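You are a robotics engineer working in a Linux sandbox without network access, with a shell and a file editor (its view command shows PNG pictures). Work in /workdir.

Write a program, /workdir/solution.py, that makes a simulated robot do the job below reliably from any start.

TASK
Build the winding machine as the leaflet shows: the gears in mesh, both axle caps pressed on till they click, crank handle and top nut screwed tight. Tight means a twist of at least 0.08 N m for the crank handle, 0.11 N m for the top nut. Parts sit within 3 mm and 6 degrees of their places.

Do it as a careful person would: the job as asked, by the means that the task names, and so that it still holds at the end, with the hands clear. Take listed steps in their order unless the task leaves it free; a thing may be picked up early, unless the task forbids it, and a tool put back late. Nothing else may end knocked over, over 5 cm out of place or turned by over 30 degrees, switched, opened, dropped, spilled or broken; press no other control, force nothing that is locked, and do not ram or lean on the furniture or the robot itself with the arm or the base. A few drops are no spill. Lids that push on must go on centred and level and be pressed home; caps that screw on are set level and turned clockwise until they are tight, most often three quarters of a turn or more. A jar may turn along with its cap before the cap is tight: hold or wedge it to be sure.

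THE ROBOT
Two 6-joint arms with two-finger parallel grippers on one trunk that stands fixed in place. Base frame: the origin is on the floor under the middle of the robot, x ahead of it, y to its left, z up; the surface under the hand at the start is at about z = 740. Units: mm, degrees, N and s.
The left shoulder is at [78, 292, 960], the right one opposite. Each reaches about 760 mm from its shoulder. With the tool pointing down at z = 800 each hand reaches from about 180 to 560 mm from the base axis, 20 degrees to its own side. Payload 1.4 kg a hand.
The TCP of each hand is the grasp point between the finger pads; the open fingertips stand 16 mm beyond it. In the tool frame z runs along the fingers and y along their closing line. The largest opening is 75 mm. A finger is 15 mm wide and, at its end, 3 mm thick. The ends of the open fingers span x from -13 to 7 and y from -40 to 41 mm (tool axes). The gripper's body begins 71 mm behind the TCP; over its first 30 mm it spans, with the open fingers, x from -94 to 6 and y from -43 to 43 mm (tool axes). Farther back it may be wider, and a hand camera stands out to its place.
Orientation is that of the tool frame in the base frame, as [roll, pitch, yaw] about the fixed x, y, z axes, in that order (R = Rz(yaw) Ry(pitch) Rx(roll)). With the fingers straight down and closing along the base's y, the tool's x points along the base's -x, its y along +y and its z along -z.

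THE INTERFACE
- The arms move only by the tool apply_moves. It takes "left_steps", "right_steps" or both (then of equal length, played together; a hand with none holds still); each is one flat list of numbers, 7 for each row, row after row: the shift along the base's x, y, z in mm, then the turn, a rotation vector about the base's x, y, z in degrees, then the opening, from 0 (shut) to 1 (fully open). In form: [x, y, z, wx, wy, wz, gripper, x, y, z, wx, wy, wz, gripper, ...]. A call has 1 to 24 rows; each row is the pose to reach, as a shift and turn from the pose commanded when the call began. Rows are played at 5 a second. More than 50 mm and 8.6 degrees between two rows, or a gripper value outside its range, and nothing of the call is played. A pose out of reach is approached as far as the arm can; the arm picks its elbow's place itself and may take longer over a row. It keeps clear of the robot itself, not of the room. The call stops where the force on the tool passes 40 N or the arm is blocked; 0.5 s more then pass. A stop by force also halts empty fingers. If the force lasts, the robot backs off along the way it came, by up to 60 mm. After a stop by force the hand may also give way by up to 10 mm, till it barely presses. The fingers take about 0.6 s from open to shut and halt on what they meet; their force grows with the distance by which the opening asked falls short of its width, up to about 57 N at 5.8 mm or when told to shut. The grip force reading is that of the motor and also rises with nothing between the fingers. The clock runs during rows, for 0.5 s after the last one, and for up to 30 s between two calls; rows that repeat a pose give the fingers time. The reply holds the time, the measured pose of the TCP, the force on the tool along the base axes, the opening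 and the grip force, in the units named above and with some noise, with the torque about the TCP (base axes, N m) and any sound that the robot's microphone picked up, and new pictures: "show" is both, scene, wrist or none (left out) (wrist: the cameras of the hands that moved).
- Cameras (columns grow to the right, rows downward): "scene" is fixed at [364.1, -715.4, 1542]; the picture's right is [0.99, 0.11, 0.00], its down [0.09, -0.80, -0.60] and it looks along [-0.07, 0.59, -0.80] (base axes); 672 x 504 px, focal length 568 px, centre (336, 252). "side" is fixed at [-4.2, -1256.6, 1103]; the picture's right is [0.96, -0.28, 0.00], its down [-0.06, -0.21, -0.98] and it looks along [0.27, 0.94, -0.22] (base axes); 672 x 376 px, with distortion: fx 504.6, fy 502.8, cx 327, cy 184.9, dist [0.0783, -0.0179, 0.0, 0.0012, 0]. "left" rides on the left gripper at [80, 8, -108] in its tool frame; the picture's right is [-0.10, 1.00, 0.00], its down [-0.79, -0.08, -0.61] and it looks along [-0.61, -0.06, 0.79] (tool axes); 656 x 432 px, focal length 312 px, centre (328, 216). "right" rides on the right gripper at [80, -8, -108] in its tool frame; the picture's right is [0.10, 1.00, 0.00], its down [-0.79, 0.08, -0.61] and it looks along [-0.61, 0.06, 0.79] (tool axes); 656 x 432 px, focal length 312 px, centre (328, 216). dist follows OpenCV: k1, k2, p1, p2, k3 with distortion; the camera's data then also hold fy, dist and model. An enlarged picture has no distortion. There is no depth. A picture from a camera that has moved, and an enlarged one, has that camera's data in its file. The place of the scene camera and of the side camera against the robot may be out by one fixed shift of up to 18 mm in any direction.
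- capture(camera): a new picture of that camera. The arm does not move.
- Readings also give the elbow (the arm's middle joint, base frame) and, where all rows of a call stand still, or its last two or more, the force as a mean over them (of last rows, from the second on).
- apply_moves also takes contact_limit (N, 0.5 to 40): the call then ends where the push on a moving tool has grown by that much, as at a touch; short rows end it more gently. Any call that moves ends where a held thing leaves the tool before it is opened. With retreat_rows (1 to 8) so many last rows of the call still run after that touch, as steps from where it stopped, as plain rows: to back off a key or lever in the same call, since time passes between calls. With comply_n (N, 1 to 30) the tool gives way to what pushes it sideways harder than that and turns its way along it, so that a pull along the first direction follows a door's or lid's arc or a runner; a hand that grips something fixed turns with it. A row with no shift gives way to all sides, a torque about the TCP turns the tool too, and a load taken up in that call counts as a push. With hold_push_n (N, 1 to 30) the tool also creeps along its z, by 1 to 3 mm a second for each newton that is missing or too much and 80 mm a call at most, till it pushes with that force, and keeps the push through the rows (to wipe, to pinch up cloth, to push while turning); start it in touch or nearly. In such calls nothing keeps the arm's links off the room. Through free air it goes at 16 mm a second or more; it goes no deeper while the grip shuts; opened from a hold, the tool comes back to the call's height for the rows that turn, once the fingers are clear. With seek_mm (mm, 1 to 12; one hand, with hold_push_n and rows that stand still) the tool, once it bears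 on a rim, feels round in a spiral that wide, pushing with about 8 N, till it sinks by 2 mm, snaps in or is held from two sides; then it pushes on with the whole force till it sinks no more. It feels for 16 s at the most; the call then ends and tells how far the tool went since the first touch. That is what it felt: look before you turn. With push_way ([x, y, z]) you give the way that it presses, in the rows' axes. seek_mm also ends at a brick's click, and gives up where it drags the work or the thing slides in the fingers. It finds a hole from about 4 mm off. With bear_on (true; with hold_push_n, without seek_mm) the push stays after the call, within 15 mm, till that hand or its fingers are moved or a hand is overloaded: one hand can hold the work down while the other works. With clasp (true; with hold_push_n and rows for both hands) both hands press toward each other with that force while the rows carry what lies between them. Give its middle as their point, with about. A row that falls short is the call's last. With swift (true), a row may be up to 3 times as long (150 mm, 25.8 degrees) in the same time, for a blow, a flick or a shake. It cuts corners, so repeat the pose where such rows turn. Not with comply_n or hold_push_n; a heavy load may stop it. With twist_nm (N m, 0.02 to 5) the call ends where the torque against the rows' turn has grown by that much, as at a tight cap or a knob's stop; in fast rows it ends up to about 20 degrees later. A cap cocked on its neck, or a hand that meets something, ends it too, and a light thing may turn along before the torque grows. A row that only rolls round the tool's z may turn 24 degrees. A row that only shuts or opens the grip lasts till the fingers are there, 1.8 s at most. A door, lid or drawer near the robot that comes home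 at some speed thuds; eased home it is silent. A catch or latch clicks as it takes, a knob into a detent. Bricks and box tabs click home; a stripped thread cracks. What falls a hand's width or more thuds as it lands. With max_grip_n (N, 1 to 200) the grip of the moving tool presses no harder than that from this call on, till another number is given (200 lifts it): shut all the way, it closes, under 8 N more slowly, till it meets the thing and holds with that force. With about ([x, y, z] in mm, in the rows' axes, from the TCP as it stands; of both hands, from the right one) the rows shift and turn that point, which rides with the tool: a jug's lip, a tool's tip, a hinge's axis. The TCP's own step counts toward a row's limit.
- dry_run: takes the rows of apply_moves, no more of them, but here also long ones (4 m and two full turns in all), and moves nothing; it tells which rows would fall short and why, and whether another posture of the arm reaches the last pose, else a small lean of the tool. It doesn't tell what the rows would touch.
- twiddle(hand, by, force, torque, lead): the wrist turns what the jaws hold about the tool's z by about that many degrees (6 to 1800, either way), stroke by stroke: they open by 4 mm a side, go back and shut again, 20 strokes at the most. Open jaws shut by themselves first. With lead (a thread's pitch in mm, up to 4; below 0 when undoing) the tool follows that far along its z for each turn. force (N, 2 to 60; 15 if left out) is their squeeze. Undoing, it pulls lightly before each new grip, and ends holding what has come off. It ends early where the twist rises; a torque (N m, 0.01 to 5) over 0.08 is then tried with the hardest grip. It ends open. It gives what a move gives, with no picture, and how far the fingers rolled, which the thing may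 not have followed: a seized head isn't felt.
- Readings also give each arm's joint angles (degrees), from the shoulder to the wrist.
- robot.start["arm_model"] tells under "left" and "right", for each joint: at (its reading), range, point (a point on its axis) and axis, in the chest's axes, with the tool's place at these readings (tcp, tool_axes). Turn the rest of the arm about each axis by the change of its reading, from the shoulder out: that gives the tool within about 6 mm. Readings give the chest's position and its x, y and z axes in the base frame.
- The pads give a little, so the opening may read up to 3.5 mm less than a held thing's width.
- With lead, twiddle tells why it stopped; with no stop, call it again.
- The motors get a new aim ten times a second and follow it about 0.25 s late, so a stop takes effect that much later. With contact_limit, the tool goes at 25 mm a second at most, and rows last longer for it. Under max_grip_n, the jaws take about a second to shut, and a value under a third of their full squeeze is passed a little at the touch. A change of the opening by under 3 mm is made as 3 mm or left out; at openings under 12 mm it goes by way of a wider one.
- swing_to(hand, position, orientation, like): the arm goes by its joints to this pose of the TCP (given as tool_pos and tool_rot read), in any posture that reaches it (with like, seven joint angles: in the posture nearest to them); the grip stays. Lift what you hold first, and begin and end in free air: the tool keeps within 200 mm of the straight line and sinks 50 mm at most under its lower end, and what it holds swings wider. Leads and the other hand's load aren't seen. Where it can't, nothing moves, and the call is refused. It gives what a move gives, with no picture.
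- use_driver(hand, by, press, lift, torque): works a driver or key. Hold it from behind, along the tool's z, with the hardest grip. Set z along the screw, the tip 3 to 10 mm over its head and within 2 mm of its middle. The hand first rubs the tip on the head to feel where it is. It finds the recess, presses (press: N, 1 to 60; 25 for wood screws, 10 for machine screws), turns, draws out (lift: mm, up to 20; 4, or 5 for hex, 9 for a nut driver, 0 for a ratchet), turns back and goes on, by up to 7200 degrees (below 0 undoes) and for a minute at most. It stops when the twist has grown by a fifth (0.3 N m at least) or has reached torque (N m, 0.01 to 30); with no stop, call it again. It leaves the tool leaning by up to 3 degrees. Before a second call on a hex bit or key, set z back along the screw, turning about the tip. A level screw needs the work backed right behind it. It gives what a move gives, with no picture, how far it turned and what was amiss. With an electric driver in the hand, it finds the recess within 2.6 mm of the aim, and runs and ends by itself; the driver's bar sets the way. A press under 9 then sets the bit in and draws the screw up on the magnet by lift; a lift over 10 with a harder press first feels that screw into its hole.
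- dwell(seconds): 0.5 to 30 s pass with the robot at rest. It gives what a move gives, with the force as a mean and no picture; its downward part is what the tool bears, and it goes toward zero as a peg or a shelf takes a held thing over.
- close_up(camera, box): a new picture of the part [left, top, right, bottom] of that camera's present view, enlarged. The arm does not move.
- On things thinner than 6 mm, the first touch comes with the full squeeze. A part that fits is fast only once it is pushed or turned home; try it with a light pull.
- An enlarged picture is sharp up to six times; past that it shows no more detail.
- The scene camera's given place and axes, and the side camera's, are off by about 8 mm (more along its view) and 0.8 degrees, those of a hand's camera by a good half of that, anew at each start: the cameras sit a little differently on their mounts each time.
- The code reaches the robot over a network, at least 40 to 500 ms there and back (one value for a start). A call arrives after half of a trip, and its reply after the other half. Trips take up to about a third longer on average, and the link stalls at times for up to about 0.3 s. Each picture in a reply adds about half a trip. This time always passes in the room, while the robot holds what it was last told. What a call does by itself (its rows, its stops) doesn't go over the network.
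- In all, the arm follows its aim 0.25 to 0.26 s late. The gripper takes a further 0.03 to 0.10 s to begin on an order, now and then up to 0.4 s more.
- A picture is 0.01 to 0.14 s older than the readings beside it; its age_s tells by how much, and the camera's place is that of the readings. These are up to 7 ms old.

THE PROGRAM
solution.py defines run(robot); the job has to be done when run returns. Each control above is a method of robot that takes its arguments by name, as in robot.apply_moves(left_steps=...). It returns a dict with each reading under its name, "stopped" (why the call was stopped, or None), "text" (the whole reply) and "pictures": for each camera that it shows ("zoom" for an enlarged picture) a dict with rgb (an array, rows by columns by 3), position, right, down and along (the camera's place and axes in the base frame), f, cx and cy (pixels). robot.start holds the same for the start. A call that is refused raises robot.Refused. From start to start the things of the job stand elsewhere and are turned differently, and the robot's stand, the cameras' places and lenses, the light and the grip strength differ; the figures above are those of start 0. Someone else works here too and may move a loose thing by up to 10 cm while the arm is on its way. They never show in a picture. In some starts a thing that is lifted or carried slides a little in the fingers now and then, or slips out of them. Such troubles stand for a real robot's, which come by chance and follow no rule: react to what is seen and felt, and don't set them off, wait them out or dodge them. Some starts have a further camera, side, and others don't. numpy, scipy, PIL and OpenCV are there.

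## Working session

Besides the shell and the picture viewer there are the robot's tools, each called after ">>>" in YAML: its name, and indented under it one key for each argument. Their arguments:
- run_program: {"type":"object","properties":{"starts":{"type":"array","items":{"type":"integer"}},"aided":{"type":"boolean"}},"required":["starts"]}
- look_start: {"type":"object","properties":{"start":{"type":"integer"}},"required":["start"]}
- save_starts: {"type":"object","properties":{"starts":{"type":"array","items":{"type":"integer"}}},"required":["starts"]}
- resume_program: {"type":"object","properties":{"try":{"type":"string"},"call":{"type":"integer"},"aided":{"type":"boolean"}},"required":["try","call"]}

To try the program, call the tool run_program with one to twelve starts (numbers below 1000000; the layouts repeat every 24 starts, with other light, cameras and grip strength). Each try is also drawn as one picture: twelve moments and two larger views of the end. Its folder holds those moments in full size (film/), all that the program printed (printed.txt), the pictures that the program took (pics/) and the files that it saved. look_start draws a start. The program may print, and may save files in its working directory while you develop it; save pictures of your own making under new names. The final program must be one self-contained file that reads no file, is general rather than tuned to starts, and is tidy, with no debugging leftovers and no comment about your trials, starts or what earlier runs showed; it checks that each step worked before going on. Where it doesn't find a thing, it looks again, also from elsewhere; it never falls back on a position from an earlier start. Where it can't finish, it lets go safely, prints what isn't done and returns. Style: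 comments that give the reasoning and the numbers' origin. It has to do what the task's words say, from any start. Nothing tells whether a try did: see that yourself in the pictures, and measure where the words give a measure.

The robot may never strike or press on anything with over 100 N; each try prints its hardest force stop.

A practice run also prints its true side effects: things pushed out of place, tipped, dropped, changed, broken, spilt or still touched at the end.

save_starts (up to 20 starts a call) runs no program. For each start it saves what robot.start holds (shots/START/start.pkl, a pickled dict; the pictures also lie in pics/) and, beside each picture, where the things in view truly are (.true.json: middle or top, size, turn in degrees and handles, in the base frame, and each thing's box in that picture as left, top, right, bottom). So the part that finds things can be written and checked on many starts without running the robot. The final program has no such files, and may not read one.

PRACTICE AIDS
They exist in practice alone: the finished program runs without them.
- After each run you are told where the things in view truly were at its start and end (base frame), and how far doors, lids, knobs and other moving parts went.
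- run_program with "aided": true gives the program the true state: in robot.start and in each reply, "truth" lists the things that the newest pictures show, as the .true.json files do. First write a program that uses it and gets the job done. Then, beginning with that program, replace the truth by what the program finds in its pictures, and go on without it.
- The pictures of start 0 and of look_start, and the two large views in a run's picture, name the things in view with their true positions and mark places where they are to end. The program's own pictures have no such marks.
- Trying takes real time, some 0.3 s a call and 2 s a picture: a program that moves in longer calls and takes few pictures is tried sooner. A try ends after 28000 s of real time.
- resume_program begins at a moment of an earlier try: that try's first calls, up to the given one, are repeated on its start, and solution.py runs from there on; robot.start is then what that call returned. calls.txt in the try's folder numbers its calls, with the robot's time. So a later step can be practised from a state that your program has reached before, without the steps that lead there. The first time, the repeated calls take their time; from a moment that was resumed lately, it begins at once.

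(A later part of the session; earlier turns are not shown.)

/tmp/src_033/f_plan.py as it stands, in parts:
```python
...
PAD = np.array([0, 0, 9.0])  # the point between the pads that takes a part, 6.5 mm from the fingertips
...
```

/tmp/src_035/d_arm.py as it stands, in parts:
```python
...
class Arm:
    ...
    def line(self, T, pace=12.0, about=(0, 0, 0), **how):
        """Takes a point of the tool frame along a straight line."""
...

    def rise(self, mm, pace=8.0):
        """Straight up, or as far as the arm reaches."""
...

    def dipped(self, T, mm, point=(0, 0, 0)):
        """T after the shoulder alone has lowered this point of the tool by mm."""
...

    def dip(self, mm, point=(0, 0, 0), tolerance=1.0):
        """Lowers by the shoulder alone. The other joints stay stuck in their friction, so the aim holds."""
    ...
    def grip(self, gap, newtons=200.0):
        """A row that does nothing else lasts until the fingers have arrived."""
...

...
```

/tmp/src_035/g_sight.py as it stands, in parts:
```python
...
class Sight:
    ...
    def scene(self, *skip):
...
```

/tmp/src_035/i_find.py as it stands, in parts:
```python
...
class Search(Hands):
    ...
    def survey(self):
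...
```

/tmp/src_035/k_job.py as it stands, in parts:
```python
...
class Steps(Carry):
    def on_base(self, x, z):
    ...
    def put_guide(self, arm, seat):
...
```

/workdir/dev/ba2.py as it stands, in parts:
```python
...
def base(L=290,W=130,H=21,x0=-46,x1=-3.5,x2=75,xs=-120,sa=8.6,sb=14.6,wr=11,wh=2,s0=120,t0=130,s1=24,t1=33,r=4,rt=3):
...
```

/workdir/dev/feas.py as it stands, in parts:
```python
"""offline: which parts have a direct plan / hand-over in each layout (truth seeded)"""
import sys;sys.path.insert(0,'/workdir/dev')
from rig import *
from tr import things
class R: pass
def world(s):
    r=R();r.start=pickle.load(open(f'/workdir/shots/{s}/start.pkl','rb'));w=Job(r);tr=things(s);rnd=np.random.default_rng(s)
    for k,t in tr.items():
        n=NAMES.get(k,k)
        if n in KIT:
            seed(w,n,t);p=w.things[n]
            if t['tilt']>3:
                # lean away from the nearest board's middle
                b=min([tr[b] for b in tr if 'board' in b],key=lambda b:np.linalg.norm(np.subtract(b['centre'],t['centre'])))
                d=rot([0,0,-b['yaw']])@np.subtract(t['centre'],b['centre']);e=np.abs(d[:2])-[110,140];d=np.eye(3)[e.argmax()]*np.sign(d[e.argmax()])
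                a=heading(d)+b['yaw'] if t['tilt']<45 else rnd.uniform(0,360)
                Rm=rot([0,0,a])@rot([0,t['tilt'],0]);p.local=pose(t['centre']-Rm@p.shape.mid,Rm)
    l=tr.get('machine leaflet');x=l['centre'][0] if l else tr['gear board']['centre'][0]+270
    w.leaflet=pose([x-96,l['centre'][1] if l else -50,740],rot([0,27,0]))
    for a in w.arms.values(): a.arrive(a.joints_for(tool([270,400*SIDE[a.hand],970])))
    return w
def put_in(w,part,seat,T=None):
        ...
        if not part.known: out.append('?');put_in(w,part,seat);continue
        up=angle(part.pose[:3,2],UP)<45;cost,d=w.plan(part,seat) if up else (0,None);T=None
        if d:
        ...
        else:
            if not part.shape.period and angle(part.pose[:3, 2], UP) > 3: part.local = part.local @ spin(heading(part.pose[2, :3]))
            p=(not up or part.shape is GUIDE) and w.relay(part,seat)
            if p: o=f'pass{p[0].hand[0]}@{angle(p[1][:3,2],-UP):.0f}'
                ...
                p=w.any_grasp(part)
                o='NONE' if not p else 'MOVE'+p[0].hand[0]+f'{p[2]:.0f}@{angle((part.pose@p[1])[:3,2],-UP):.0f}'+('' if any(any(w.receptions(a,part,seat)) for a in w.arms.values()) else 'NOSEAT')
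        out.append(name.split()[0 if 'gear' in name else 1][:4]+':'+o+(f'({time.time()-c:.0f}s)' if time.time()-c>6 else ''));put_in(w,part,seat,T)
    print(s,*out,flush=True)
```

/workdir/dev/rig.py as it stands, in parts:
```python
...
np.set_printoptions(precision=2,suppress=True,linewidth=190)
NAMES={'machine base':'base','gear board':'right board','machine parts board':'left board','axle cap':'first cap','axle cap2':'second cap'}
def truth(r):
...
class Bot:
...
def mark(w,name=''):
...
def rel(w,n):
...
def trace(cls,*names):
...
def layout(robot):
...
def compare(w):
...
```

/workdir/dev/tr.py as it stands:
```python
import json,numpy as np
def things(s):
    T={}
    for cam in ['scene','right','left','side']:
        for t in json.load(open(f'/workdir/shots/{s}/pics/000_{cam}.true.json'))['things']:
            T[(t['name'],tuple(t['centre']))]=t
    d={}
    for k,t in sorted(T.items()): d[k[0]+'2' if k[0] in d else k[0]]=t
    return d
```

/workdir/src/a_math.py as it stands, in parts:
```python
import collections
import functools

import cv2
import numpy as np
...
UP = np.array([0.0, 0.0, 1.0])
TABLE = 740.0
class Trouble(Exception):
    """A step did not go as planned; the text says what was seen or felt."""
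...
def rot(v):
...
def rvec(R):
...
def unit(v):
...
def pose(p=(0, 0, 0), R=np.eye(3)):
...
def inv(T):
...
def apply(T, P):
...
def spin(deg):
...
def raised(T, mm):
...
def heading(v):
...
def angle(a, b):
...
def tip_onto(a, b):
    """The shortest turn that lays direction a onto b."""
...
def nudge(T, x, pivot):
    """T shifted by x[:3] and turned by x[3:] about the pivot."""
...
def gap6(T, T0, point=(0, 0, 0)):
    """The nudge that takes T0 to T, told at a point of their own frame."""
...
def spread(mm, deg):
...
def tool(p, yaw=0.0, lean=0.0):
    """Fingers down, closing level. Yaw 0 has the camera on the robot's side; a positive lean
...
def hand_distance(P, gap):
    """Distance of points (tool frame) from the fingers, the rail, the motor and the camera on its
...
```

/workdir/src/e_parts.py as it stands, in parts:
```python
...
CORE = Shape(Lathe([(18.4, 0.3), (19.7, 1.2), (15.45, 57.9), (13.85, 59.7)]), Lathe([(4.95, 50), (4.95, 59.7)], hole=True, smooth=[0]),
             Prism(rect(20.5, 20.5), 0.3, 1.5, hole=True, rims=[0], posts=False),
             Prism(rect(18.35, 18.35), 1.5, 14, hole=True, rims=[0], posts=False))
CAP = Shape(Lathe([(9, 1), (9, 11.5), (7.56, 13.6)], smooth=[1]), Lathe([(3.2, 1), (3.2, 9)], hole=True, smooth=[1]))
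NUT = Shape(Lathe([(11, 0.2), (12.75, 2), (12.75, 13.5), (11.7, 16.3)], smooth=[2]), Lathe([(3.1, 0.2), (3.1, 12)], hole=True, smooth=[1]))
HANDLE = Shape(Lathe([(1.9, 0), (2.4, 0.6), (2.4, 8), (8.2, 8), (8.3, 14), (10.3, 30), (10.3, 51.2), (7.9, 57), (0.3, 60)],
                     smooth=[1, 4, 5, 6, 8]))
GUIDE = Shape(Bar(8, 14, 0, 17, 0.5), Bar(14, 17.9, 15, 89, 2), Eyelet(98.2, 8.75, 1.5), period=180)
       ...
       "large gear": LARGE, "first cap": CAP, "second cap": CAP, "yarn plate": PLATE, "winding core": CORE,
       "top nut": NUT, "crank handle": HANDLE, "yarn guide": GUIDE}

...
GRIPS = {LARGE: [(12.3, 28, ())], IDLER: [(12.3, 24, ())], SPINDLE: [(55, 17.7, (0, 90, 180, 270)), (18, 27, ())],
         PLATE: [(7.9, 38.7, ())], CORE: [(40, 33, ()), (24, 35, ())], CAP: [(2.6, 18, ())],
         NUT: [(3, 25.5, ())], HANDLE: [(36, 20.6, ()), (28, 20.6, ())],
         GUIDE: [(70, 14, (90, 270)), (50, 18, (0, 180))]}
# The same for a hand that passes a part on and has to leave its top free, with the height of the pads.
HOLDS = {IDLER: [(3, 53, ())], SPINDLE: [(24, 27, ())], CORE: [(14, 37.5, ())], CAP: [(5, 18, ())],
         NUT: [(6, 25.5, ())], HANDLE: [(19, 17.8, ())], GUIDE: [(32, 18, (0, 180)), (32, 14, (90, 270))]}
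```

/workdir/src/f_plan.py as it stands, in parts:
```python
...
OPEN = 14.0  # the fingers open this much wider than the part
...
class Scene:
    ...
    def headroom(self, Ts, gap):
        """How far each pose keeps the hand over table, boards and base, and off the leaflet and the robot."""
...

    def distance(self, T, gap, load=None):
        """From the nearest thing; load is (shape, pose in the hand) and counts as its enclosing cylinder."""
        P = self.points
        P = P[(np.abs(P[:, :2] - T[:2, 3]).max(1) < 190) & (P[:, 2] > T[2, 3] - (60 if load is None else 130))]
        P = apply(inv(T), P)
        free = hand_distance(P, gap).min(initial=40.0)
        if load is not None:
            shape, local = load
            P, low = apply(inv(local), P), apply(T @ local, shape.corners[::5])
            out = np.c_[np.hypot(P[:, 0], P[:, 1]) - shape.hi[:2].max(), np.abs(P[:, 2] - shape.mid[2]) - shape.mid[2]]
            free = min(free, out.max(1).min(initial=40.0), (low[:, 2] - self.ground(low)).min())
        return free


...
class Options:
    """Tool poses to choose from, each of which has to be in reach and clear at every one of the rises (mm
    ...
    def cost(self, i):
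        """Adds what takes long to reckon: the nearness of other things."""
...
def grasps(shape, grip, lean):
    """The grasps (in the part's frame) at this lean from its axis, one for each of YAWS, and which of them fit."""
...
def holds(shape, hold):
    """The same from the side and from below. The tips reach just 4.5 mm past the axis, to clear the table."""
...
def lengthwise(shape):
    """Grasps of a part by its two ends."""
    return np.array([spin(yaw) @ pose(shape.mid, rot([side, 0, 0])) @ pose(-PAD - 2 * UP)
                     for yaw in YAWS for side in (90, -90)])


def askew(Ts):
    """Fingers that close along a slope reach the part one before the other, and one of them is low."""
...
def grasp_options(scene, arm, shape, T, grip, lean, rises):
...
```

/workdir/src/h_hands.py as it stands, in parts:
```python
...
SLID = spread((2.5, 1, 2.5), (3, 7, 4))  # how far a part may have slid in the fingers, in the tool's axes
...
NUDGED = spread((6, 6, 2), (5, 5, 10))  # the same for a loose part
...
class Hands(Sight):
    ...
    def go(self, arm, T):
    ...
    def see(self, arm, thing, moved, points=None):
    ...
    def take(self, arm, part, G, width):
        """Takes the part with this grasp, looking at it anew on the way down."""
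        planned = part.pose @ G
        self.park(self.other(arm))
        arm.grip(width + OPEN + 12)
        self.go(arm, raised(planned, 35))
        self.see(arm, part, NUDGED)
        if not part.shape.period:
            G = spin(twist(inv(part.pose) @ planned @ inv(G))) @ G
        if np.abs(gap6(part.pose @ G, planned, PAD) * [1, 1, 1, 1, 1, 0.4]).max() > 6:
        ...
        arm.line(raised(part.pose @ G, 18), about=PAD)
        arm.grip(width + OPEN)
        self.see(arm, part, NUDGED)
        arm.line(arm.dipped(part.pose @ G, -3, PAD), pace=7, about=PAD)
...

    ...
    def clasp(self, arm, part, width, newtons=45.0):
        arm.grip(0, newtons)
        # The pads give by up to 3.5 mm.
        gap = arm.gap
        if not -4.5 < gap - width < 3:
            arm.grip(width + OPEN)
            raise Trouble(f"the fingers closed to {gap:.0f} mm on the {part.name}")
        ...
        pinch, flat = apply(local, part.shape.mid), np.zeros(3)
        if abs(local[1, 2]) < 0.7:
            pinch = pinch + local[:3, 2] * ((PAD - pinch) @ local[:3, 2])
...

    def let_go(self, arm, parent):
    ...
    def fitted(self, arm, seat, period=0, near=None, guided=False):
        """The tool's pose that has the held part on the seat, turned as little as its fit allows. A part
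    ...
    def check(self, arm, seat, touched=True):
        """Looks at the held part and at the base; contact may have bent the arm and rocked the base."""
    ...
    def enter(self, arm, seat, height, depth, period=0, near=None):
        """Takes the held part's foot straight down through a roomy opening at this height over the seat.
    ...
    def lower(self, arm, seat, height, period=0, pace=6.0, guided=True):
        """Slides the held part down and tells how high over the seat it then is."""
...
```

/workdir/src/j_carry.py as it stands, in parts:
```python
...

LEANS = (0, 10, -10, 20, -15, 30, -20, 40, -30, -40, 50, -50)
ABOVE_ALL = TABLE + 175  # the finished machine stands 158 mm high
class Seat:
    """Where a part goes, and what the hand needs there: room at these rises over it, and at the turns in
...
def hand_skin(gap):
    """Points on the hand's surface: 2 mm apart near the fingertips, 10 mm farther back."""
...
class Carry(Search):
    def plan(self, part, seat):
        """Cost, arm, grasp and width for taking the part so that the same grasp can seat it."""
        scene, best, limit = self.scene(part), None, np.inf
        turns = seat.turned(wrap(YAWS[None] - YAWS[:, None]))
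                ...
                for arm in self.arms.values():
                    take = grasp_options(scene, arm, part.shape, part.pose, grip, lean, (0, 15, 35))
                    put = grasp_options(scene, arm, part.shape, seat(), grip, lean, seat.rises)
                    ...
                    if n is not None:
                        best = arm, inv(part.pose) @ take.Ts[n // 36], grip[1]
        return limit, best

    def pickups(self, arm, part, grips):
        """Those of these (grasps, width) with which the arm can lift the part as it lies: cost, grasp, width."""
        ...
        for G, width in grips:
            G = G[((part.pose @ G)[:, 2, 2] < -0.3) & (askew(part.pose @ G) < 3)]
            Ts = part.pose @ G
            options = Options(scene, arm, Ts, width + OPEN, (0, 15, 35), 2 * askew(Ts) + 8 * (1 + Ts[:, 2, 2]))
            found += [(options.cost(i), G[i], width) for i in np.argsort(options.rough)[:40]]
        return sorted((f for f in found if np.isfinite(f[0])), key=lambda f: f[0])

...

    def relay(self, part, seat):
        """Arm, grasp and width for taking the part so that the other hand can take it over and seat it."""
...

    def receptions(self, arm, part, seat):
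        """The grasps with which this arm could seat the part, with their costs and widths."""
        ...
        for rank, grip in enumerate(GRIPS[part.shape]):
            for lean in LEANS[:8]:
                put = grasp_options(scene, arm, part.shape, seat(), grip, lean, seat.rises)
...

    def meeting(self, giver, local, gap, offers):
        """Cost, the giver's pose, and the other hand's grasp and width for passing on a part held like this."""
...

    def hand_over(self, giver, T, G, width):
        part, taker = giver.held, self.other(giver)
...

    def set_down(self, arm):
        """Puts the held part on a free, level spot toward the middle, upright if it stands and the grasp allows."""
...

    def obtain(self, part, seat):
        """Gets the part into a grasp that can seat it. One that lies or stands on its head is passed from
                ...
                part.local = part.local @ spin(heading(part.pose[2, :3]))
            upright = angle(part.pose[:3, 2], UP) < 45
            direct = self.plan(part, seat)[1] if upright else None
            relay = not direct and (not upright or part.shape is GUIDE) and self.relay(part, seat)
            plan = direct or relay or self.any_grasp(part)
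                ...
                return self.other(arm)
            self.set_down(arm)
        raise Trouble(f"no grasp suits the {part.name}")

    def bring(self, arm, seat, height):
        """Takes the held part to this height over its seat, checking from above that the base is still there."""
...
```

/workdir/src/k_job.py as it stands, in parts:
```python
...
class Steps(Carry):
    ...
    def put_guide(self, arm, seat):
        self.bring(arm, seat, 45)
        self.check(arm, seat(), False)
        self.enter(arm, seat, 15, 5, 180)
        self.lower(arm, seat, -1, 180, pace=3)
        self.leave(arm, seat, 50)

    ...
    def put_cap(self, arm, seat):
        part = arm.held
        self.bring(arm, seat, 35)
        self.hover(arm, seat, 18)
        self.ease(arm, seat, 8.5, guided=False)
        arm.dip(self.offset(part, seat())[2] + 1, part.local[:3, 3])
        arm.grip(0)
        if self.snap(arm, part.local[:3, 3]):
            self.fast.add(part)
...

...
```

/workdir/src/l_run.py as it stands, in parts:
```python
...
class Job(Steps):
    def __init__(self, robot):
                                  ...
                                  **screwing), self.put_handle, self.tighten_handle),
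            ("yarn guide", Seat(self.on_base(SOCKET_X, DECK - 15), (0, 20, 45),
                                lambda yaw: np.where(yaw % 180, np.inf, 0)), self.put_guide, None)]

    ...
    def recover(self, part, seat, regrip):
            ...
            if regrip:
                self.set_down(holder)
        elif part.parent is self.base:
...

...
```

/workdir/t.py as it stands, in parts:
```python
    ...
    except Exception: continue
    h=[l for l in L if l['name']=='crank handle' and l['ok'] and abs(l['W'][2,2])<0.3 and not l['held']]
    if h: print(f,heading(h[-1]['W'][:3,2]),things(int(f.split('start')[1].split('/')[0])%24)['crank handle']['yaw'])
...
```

View /workdir/v/m.jpg

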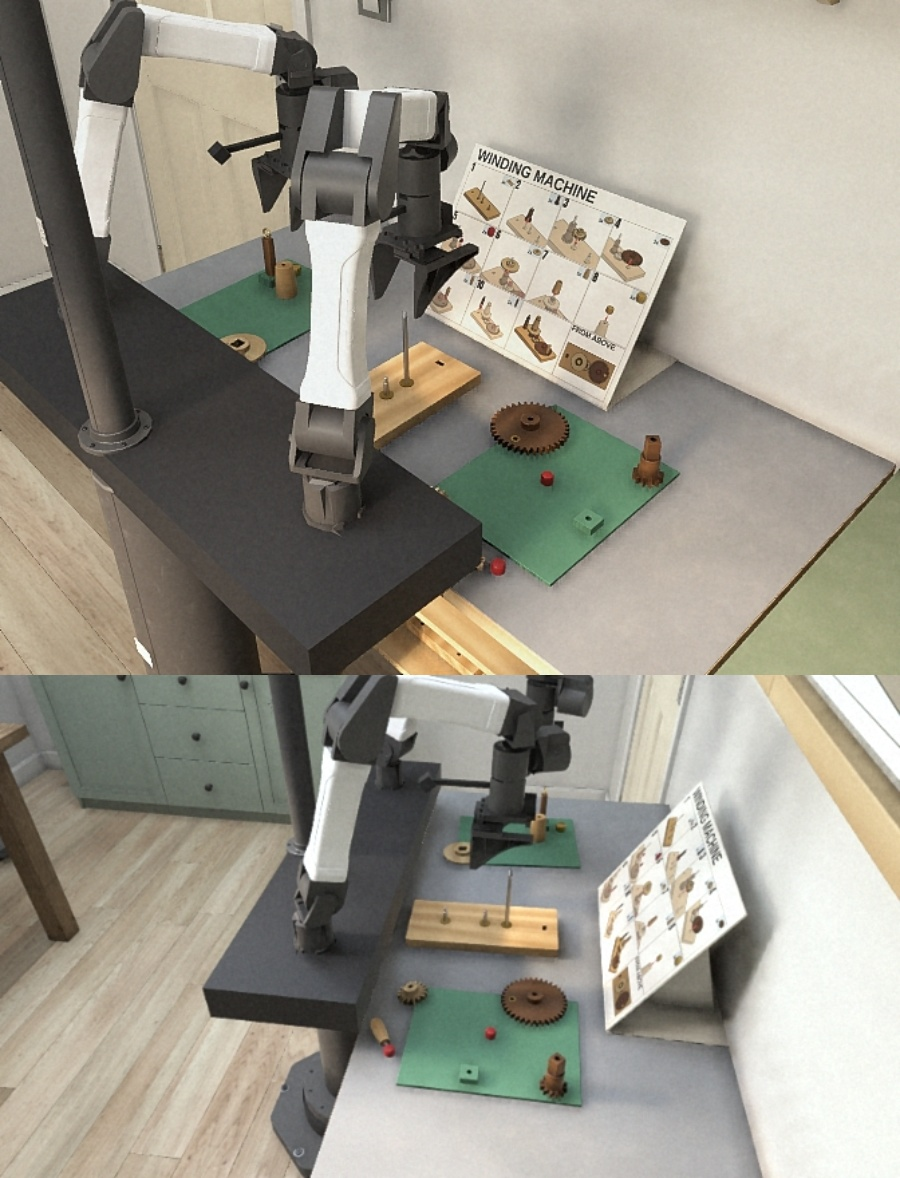

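```bash
cd /workdir; sed -i "s/if l\['name'\]==/if 'W' in l and 'held' in l and l.get('name')==/" t.py; python3 t.py 2>&1 | cut -c1-400
```

```text
runs/023_start7/log.pkl 157.85580852144776 -115.0
runs/024_start7/log.pkl 159.68602435188797 -115.0
runs/030_start3/log.pkl -153.4800146707866 115.0
runs/030_start7/log.pkl 158.67180725450632 -115.0
runs/031_start7/log.pkl 158.68007549658054 -115.0
runs/033_start6/log.pkl -120.72148811044634 148.0
[{'name': 'crank handle', 'centre': [429.0, -385.0, 755.0], 'size': [21.0, 21.0, 60.0], 'yaw': 148.0, 'tilt': 88, 'foot_top_z': [740.0, 771.0], 'box': [294, 169, 308, 187]}]
[{'name': 'crank handle', 'centre': [690.0, -320.0, 749.0], 'size': [21.0, 21.0, 60.0], 'yaw': 25.0, 'tilt': 88, 'foot_top_z': [734.0, 765.0], 'box': [84, 173, 108, 189]}]
```

View /workdir/v/m.jpg

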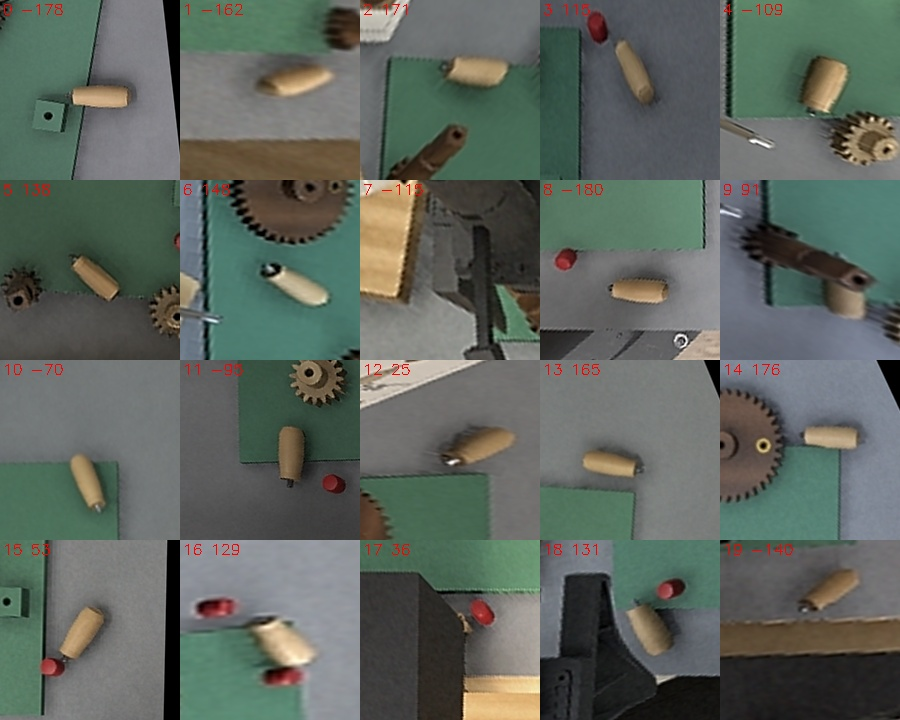

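```bash
cd /workdir; python3 - <<'E'
def sub(f,a,b):
    s=open(f).read();assert s.count(a)==1,(f,a,s.count(a));open(f,'w').write(s.replace(a,b))
f='dev/feas.py'
sub(f,"rnd.uniform(0,360)","HD[s] if 'handle' in n else 0")
sub(f,"class R: pass","HD=[-88,108,-99,-153,-19,-132,-121,158,-90,181,20,-5,-65,75,-94,-37,-141,126,-139,-50]\nclass R: pass")
sub(f,"w.plan(part,seat) if up else (0,None)","w.plan(part,seat)")
sub(f,"        up=angle(part.pose[:3,2],UP)<45;","        if not part.shape.period and angle(part.pose[:3, 2], UP) > 3: part.local = part.local @ spin(heading(part.pose[2, :3]))\n        up=angle(part.pose[:3,2],UP)<45;")
f='src/j_carry.py'
sub(f,'''            G = G[((part.pose @ G)[:, 2, 2] < -0.3) & (askew(part.pose @ G) < 3)]
            Ts = part.pose @ G
''','''            Ts = part.pose @ G
            Ts = scene.lifted(Ts[(Ts[:, 2, 2] < -0.3) & (askew(Ts) < 3)], width + OPEN)
''')
sub(f,"(options.cost(i), G[i], width)","(options.cost(i), inv(part.pose) @ Ts[i], width)")
f='src/f_plan.py'
sub(f,'''    def distance(self, T, gap, load=None):''','''    def lifted(self, Ts, gap):
        """The poses raised by up to 2 mm where the fingertips would come too near the table."""
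        Ts = Ts.copy()
        Ts[:, 2, 3] += np.clip(2.5 - self.headroom(Ts, gap), 0, 2)
        return Ts

    def distance(self, T, gap, load=None):''')
E
(python3 dev/feas.py 0 1 2 3 4 5 6 7 8 9 > /tmp/f1.txt 2>&1 & python3 dev/feas.py 10 11 12 13 14 15 16 17 18 19 > /tmp/f2.txt 2>&1; wait); cat /tmp/f1.txt /tmp/f2.txt | awk '{print $1,$4,$10,$11}'
```

```text
0 larg:r1@0 hand:passr@100(12s) guid:MOVEl18@30
1 larg:r2@30 hand:l9@50 guid:MOVEl18@30
2 larg:r18@50 hand:MOVEr57@20 guid:l2@10
3 larg:r1@0 hand:MOVEr57@20 guid:l1@10
4 larg:r17@20 hand:passr@100(16s) guid:l1@10
5 larg:r2@20 hand:passr@90(16s) guid:l1@0
6 larg:r5@0 hand:passr@90(19s) guid:l7@50
7 larg:r1@0 hand:r9@50 guid:l2@10
8 larg:r0@0 hand:MOVEr18@7 guid:l1@10
9 larg:r0@0 hand:passr@90(10s) guid:MOVEl18@30
10 larg:r1@20 hand:passr@130(8s) guid:MOVEl18@30NOSEAT
11 larg:r1@0 hand:passr@90(9s) guid:l2@20
12 larg:r4@30 hand:MOVEr57@40 guid:l6@50
13 larg:r2@10 hand:passr@90(29s) guid:l1@0
14 larg:r20@20 hand:MOVEr57@30 guid:l2@0
15 larg:r65@40 hand:passr@100(18s) guid:l4@30
16 larg:r3@10 hand:MOVEr57@30(7s) guid:l3@30
17 larg:r18@0 hand:NONE guid:l4@30
18 larg:r0@0 hand:passr@100(20s) guid:l1@0
19 larg:r1@0 hand:passr@80(9s) guid:l5@40
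```

```bash
cd /workdir; cat > t.py <<'E'
import sys;sys.path.insert(0,'/workdir/dev')
from feas import *
for s in (0,1,9,10):
    w=world(s)
    for name,seat,put,fasten in w.steps[:-1]: put_in(w,w.things[name],seat)
    part=w.things['yarn guide'];seat=w.steps[-1][1];arm=w.arms['left']
    offers=list(w.receptions(w.arms['right'],part,seat));print(s,'offers',[(round(c),wd,round(heading(G[:3,1])-90),round(heading([-G[2,2],-G[2,0]]))) for c,G,wd in offers])
    for hh in (32,45):
      for c,G,wd in w.pickups(arm,part,[(holds(GUIDE,(hh,*h[1:])),h[1]) for h in HOLDS[GUIDE]]):
        skin=apply(G,hand_skin(round(wd)));rooms=[min(hand_distance(apply(inv(g),skin),x).min(),hand_distance(apply(inv(g),skin)+[0,0,15],x+OPEN).min()) for _,g,x in offers]
        print('   ',hh,round(c),wd,round(heading(G[:3,1])-90),round(heading([-G[2,2],-G[2,0]])),'room',np.round(max(rooms,default=-9),1),w.meeting(arm,inv(G),wd-2.5,offers)[0] if s==0 else '')
E
python3 t.py
```

```text
0 offers [(4, 14, 90, 0), (4, 14, -90, 0), (0, 14, 90, 10), (0, 14, -90, 10), (1, 14, 90, 20), (1, 14, -90, 20), (2, 14, 90, 30), (2, 14, -90, 30), (3, 14, 90, 40), (3, 14, -90, 40), (3, 18, 0, 0), (3, 18, -180, 0), (3, 18, 0, 10), (3, 18, -180, 10), (6, 18, 0, -10), (6, 18, -180, -10), (4, 18, 0, 20), (4, 18, -180, 20)]
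    32 1 18 0 30 room -12.4 inf
    32 2 14 90 -30 room -4.3 inf
    32 2 14 -90 -30 room -4.3 inf
    32 2 18 0 40 room -11.4 inf
    32 2 14 90 30 room -11.8 inf
    32 2 14 90 -40 room -3.4 inf
    32 3 14 -90 -40 room -3.4 inf
    32 3 18 0 50 room -4.0 inf
    32 3 14 90 40 room -9.0 inf
    32 4 14 -90 30 room -11.8 inf
    32 4 14 90 -50 room 5.7 inf
    32 5 18 0 60 room -2.5 inf
    32 6 14 90 50 room -6.8 inf
    32 7 14 -90 40 room -9.0 inf
    45 1 18 0 30 room -13.0 inf
    45 2 14 90 -30 room -4.7 inf
    45 2 14 -90 -30 room -4.7 inf
    45 2 18 0 40 room -12.8 inf
    45 2 14 90 30 room -12.8 inf
    45 2 14 90 -40 room -3.4 inf
    45 2 14 -90 -40 room -3.4 inf
    45 3 18 0 50 room -10.1 inf
    45 3 14 -90 -50 room 2.8 inf
    45 3 14 90 40 room -12.3 inf
    45 4 14 -90 30 room -12.8 inf
    45 4 14 90 -50 room 2.8 inf
    45 5 18 0 60 room -2.5 inf
    45 6 14 90 50 room -9.0 inf
    45 7 14 -90 40 room -12.3 inf
1 offers [(4, 14, 90, 20), (4, 14, -90, 20), (2, 14, 90, 30), (2, 14, -90, 30), (3, 14, 90, 40), (3, 14, -90, 40)]
    32 1 18 0 30 room -12.7 
    32 2 14 90 30 room -11.8 
    32 2 18 0 40 room -12.5 
    32 2 14 -90 -30 room -12.6 
    32 3 14 90 40 room -9.0 
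    32 3 18 0 50 room -12.7 
    32 3 14 -90 -40 room -10.4 
    32 4 14 90 50 room -6.8 
    32 4 18 0 60 room -11.5 
    32 5 14 90 60 room -3.0 
    45 1 18 0 30 room -13.0 
    45 2 14 90 30 room -12.8 
    45 2 18 0 40 room -12.8 
    45 2 14 -90 -30 room -12.9 
    45 3 14 90 40 room -12.3 
    45 3 18 0 50 room -12.8 
    45 3 14 -90 -40 room -12.0 
    45 4 14 90 50 room -9.0 
    45 4 14 -90 -50 room 2.8 
    45 4 18 0 60 room -11.8 
    45 5 14 90 60 room -5.9 
9 offers [(1, 14, 90, 10), (1, 14, -90, 10), (1, 14, 90, 20), (1, 14, -90, 20), (2, 14, 90, 30), (2, 14, -90, 30), (4, 14, 90, 40), (4, 14, -90, 40), (2, 18, 0, 10), (2, 18, -180, 10), (4, 18, 0, 20), (4, 18, -180, 20)]
    32 1 18 0 30 room -12.7 
    32 2 14 -90 -30 room -12.6 
    32 2 14 90 -30 room -12.6 
    32 2 18 0 40 room -12.5 
    32 2 14 -90 30 room -11.8 
    32 3 14 90 -40 room -10.4 
    32 3 18 0 50 room -12.1 
    32 3 14 -90 40 room -9.0 
    32 3 14 -90 -40 room -10.4 
    32 4 14 90 -50 room 0.9 
    32 4 14 90 30 room -11.8 
    32 4 18 0 60 room -10.6 
    32 5 14 -90 50 room -6.8 
    32 7 14 90 40 room -9.0 
    32 9 14 -90 60 room -3.0 
    45 1 18 0 30 room -13.0 
    45 2 14 -90 -30 room -12.9 
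    45 2 14 90 -30 room -12.9 
    45 2 18 0 40 room -12.8 
    45 2 14 -90 30 room -12.8 
    45 3 14 90 -40 room -5.5 
    45 3 18 0 50 room -12.8 
    45 3 14 -90 40 room -12.3 
    45 3 14 90 -50 room 2.8 
    45 4 14 -90 -40 room -5.5 
    45 4 14 90 30 room -12.8 
    45 4 18 0 60 room -11.4 
    45 5 14 -90 50 room -9.0 
    45 6 14 90 -60 room 13.0 
    45 7 14 90 40 room -12.3 
    45 9 14 -90 60 room -5.9 
10 offers []
    32 1 18 0 30 room -9 
    32 2 18 0 40 room -9 
    32 3 18 0 50 room -9 
    32 4 18 0 60 room -9 
    45 1 18 0 30 room -9 
    45 2 18 0 40 room -9 
    45 3 18 0 50 room -9 
    45 4 18 0 60 room -9 
```

```bash
cd /workdir; python3 - <<'E'
def sub(f,a,b):
    s=open(f).read();assert s.count(a)==1,(f,a,s.count(a));open(f,'w').write(s.replace(a,b))
sub('src/e_parts.py',"(50, 18, (0, 180))]}","(74, 18, (0, 180))]}")
f='src/f_plan.py'
sub(f,'''    """Grasps of a part by its two ends."""
    return np.array([spin(yaw) @ pose(shape.mid, rot([side, 0, 0])) @ pose(-PAD - 2 * UP)
                     for yaw in YAWS for side in (90, -90)])''','''    """Grasps of a round part by its two ends, and its length."""
    foot, top = shape.solids[0].z[[0, -1]]
    return np.array([spin(yaw) @ pose(UP * (foot + top) / 2, rot([side, 0, 0])) @ pose(-PAD - 2 * UP)
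                     for yaw in YAWS for side in (90, -90)]), top - foot


def opening(G, width):
    """How wide the fingers open for a grasp; more where they meet the part's axis at a slant."""
    return min(width + OPEN + 30 * abs(G[2, 1]), 75)''')
f='src/h_hands.py'
sub(f,"arm.grip(width + OPEN + 12)","arm.grip(opening(G, width) + 12)")
sub(f,'''        arm.grip(width + OPEN)
        self.see(arm, part, NUDGED)''','''        arm.grip(opening(G, width))
        self.see(arm, part, NUDGED)''')
sub(f,'''        arm.grip(0, newtons)
        # The pads give by up to 3.5 mm.
        gap = arm.gap
        if not -4.5 < gap - width < 3:
            arm.grip(width + OPEN)''','''        before = arm.gap
        arm.grip(0, newtons)
        # The pads give by up to 3.5 mm.
        gap = arm.gap
        if not -4.5 < gap - width < 3:
            arm.grip(before)''')
sub(f,"if abs(local[1, 2]) < 0.7:","if abs(local[1, 2]) < 0.8:")
f='src/j_carry.py'
sub(f,"LEANS = (0, 10, -10, 20, -15, 30, -20, 40, -30, -40, 50, -50)","LEANS = (0, 10, -10, 20, -15, 30, -20, 40, 25, 35, -30, -40, 45, 50, -50)")
sub(f,"for lean in LEANS[:8]:","for lean in LEANS[:10]:")
s=open(f).read();i=s.index('    def pickups');j=s.index('    def relay')
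s=s[:i]+'''    def pickups(self, arm, part, grips, skews=(0,)):
        """Those of these (grasps, width) with which the arm can lift the part as it lies: cost, grasp, width.
        Fingers that close at a skew turn a lying part until it is square to them."""
        scene, found = self.scene(part), []
        for (G, width), skew in itertools.product(grips, skews):
            Ts, gap = part.pose @ G @ pose(PAD), opening(G[0] @ pose(R=rot([skew, 0, 0])), width)
            Ts[:, :3, :3] = rot([0, 0, skew]) @ Ts[:, :3, :3]
            Ts = scene.lifted(Ts[(Ts[:, 2, 2] < -0.3) & (askew(Ts) < 3)] @ pose(-PAD), gap)
            options = Options(scene, arm, Ts, gap, (0, 15, 35), 2 * askew(Ts) + 8 * (1 + Ts[:, 2, 2]) + (skew / 15) ** 2)
            found += [(options.cost(i), inv(part.pose) @ Ts[i], width) for i in np.argsort(options.rough)[:40]]
        return sorted((f for f in found if np.isfinite(f[0])), key=lambda f: f[0])

    def any_grasp(self, part):
        """The easiest way to pick the part up in order to put it elsewhere: arm, grasp and width."""
        shape, tilt, found = part.shape, angle(part.pose[:3, 2], UP), []
        for arm in self.arms.values():
            if tilt < 45:
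                ways = self.pickups(arm, part, [(G[fits], grip[1]) for grip in GRIPS[shape] for lean in LEANS
                                                for G, fits in [grasps(shape, grip, lean)] if fits.any()])
            else:
                ways = self.pickups(arm, part, [(holds(shape, hold), hold[1]) for hold in HOLDS.get(shape, ())],
                                    (0, 20, -20, 35, -35) if tilt < 135 else (0,))
                ways += self.pickups(arm, part, [lengthwise(shape)] * (shape in (HANDLE, CORE, CAP, NUT)))
            found += [(cost, arm, G, width) for cost, G, width in ways]
        return min(found, key=lambda f: f[0], default=(0,))[1:]

'''+s[j:]
i=s.index('    def set_down');j=s.index('    def obtain')
s=s[:i]+'''    def resting(self, arm):
        """Tool poses that put the held part on a free, level spot toward the middle, the best first;
        upright if it can stand and the grasp allows."""
        part, scene = arm.held, self.scene()
        spots = np.mgrid[-160:121:20, -440:441:20, 0:1].reshape(3, -1).T + self.base.pose[:3, 3]
        ring = np.array([rot([0, 0, a])[:, 0] for a in range(0, 360, 30)])
        ground = scene.ground(spots[:, None] + ring * (part.shape.radius + 8))
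        spots[:, 2] = ground[:, 0]
        room = np.linalg.norm(spots[:, None, :2] - scene.points[::4, :2], axis=2).min(1) - part.shape.radius
        reach = np.hypot(spots[:, 0] - 60, np.abs(spots[:, 1]) + 300)
        costs = (np.maximum(reach - 420, 0) / 50) ** 2 + (np.maximum(60 - room, 0) / 15) ** 2
        costs += (np.maximum(290 - spots[:, 0], 0) / 25) ** 2
        costs[(np.ptp(ground, axis=1) > 0) | (ground[:, 0] > TABLE + 10) | (room < 15)] = np.inf
        chosen, axis, level = np.argsort(costs)[:60:2], part.local[:3, 2], tool([0, 0, 0])[:3, :3]
        for down in [-axis] * (part.shape is not HANDLE) + [unit(UP - axis * axis[2])] * (part.shape in HOLDS) + [axis]:
            R = tip_onto(level @ down, -UP) @ level
            P = apply(pose(R=R) @ part.local, part.shape.corners)
            rest = pose(-np.r_[P.mean(0)[:2], P[:, 2].min()], R)
            Ts = np.array([pose(spots[i]) @ spin(yaw) @ rest for i in chosen for yaw in YAWS[::3]])
            options = Options(scene, arm, Ts, min(arm.gap + OPEN, 75), (0, 40), np.repeat(costs[chosen], 12))
            found = sorted((options.cost(i), i) for i in np.argsort(options.rough)[:40])
            if np.isfinite(found[0][0]):
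                return [Ts[i] for cost, i in found if np.isfinite(cost)]
        raise Trouble(f"there is no free spot for the {part.name}")

    def set_down(self, arm, seat):
        """Puts the held part down, if it can be where one grasp will take it to its seat."""
        part, spots = arm.held, self.resting(arm)
        T = next((T for T in spots if self.plan(part, seat, T @ part.local)[0] < 15), spots[0])
        self.go(arm, raised(T, 40))
        self.see(arm, part, SLID)
        T = min(self.resting(arm), key=lambda S: np.linalg.norm(gap6(S, T)))
        self.go(arm, raised(T, 25))
        arm.line(arm.dipped(T, -5, PAD), about=PAD)
        arm.dip(gap6(arm.pose, T, PAD)[2] + 1.5, PAD)
        self.let_go(arm, None)
        arm.rise(60)

'''+s[j:]
open(f,'w').write(s)
sub(f,'''    def plan(self, part, seat):
        """Cost, arm, grasp and width for taking the part so that the same grasp can seat it."""
''','''    def plan(self, part, seat, where):
        """Cost, arm, grasp and width for taking the part from this pose so that the same grasp can seat it."""
''')
sub(f,"take = grasp_options(scene, arm, part.shape, part.pose, grip","take = grasp_options(scene, arm, part.shape, where, grip")
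sub(f,"best = arm, inv(part.pose) @ take.Ts[n // 36], grip[1]","best = arm, inv(where) @ take.Ts[n // 36], grip[1]")
sub(f,'''            upright = angle(part.pose[:3, 2], UP) < 45
            direct = self.plan(part, seat)[1] if upright else None
            relay = not direct and (not upright or part.shape is GUIDE) and self.relay(part, seat)''','''            direct = self.plan(part, seat, part.pose)[1]
            relay = not direct and angle(part.pose[:3, 2], UP) > 45 and self.relay(part, seat)''')
sub(f,"            self.set_down(arm)","            self.set_down(arm, seat)")
sub('src/l_run.py',"self.set_down(holder)","self.set_down(holder, seat)")
sub('src/l_run.py',"DECK - 15), (0, 20, 45),","DECK - 15), (7, 20, 35),")
sub('src/k_job.py','''        self.bring(arm, seat, 45)
        self.check(arm, seat(), False)
        self.enter(arm, seat, 15, 5, 180)
        self.lower(arm, seat, -1, 180, pace=3)''','''        self.bring(arm, seat, 35)
        self.check(arm, seat(), False)
        self.enter(arm, seat, 15, 7, 180)
        # Where the hand reaches across the spindle, it lets the guide slide the rest of the way.
        if self.scene().distance(self.fitted(arm, seat(), 180), arm.gap + OPEN) > 3:
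            self.lower(arm, seat, -1, 180, pace=3)''')
sub('src/a_math.py',"import functools\n","import functools\nimport itertools\n")
f='dev/feas.py'
sub(f,"w.plan(part,seat)","w.plan(part,seat,part.pose)")
sub(f,"(not up or part.shape is GUIDE) and","not up and")
sub(f,"else 'NOSEAT')\n","""else 'NOSEAT')
                if p:
                    a=p[0];l=inv(p[1]);o+=f's{90-angle(l[:3,2],[0,1,0]):.0f}'
                    if abs(l[1,2])<.8: l=nudge(l,np.r_[0,0,0,rvec(tip_onto(l[:3,2],l[:3,2]*[1,0,1]))],PAD)
                    part.put(l,spread(1,1),a);a.held=part;a.gap=p[2]-2.5
                    sp=w.resting(a);T_=next((T for T in sp if w.plan(part,seat,T@l)[0]<15),sp[0]);a.held=None;part.put(T_@l,spread(1,1))
                    if not part.shape.period and angle(part.pose[:3, 2], UP) > 3: part.local = part.local @ spin(heading(part.pose[2, :3]))
                    c_,d=w.plan(part,seat,part.pose);o+=f'>{part.mid[0]:.0f},{part.mid[1]:.0f}>'+(f'{d[0].hand[0]}{c_:.0f}@{angle(d[1][:3,2],-UP):.0f}' if d else 'pass' if not up and w.relay(part,seat) else 'STUCK')
""")
E
(python3 dev/feas.py 0 1 2 3 4 5 6 7 8 9 > /tmp/f1.txt 2>&1 & python3 dev/feas.py 10 11 12 13 14 15 16 17 18 19 > /tmp/f2.txt 2>&1; wait); cat /tmp/f1.txt /tmp/f2.txt | awk '{print $1,$4,$8,$10,$11}'
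```

```text
0 larg:r1@0 core:r3@30 hand:passr@100(14s) guid:l4@30
1 larg:r1@25 core:l3@35 hand:l9@50 guid:l4@30
2 larg:r17@45 core:r4@35 hand:MOVEr60@20s-90>344,7>pass(18s) guid:l2@10
3 larg:r1@0 core:l2@30 hand:MOVEr60@20s-90>303,29>pass(20s) guid:l1@10
4 larg:r17@20 core:l2@30 hand:passr@100(17s) guid:l1@10
5 larg:r2@20 core:l1@10 hand:passr@90(17s) guid:l1@0
6 larg:r5@0 core:MOVEl33@4s0>300,-12>r1@20 hand:passr@90(17s) guid:l6@45
7 larg:r1@0 core:r2@25 hand:r9@50 guid:l1@10
8 larg:r0@0 core:l3@35 hand:MOVEr18@7s0>295,30>pass(25s) guid:l1@10
9 larg:r0@0 core:l4@40 hand:passr@90(12s) guid:l7@35
10 larg:r1@20 core:MOVEl33@10s0>363,5>r4@40 hand:passr@130(8s) guid:MOVEl18@30s0>363,25>r7@35
11 larg:r1@0 core:l3@30 hand:passr@90(11s) guid:l2@20
12 larg:r3@25 core:l4@40 hand:MOVEr60@40s-90>345,-81>pass(30s) guid:l5@45
13 larg:r2@10 core:l2@25 hand:passr@90(35s) guid:l1@0
14 larg:r20@25 core:l2@20 hand:MOVEr60@30s-90>295,-71>pass(21s) guid:l2@0
15 larg:r65@40 core:l6@50 hand:passr@100(18s) guid:l3@20
16 larg:r3@10 core:r1@20 hand:MOVEr60@30s-90>308,26>pass(37s) guid:l3@30
17 larg:r18@0 core:l3@30 hand:MOVEr18@33s20>331,113>r11@50 guid:l3@25
18 larg:r0@0 core:l1@20 hand:passr@100(19s) guid:l1@0
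19 larg:r1@0 core:r4@35 hand:passr@80(10s) guid:l4@30
```

```bash
cd /workdir; cat > solution.py <<'E'
import sys;sys.path.insert(0,'/workdir/dev')
from rig import *
trace(Carry,'take','hand_over','set_down','clasp','find')
@guarded
def run(robot):
    w=Job(Bot(robot));s=layout(robot)
    try: w.survey()
    finally: mark(w);compare(w)
    T=w.things;S={x[0]:x[1] for x in w.steps}
    hs=Seat(w.on_base(LARGE_X+38,WASHER+2),(4,20,40),window=(0,-2,-4))
    cap=max((T['first cap'],T['second cap']),key=lambda c:angle(c.pose[:3,2],UP))
    for part,seat in {6:[(T['crank handle'],hs),(cap,S['first cap'])],2:[(T['crank handle'],hs)],10:[(T['yarn guide'],S['yarn guide'])],17:[(T['crank handle'],hs)]}[s]:
        arm=w.obtain(part,seat);print('GOT',arm.hand,arm.gap,part.local);mark(w)
        if part.shape is GUIDE: w.put_guide(arm,seat);rel(w,'yarn guide')
        else: w.set_down(arm,seat)
        mark(w)
E
```

```text
(no output)
```

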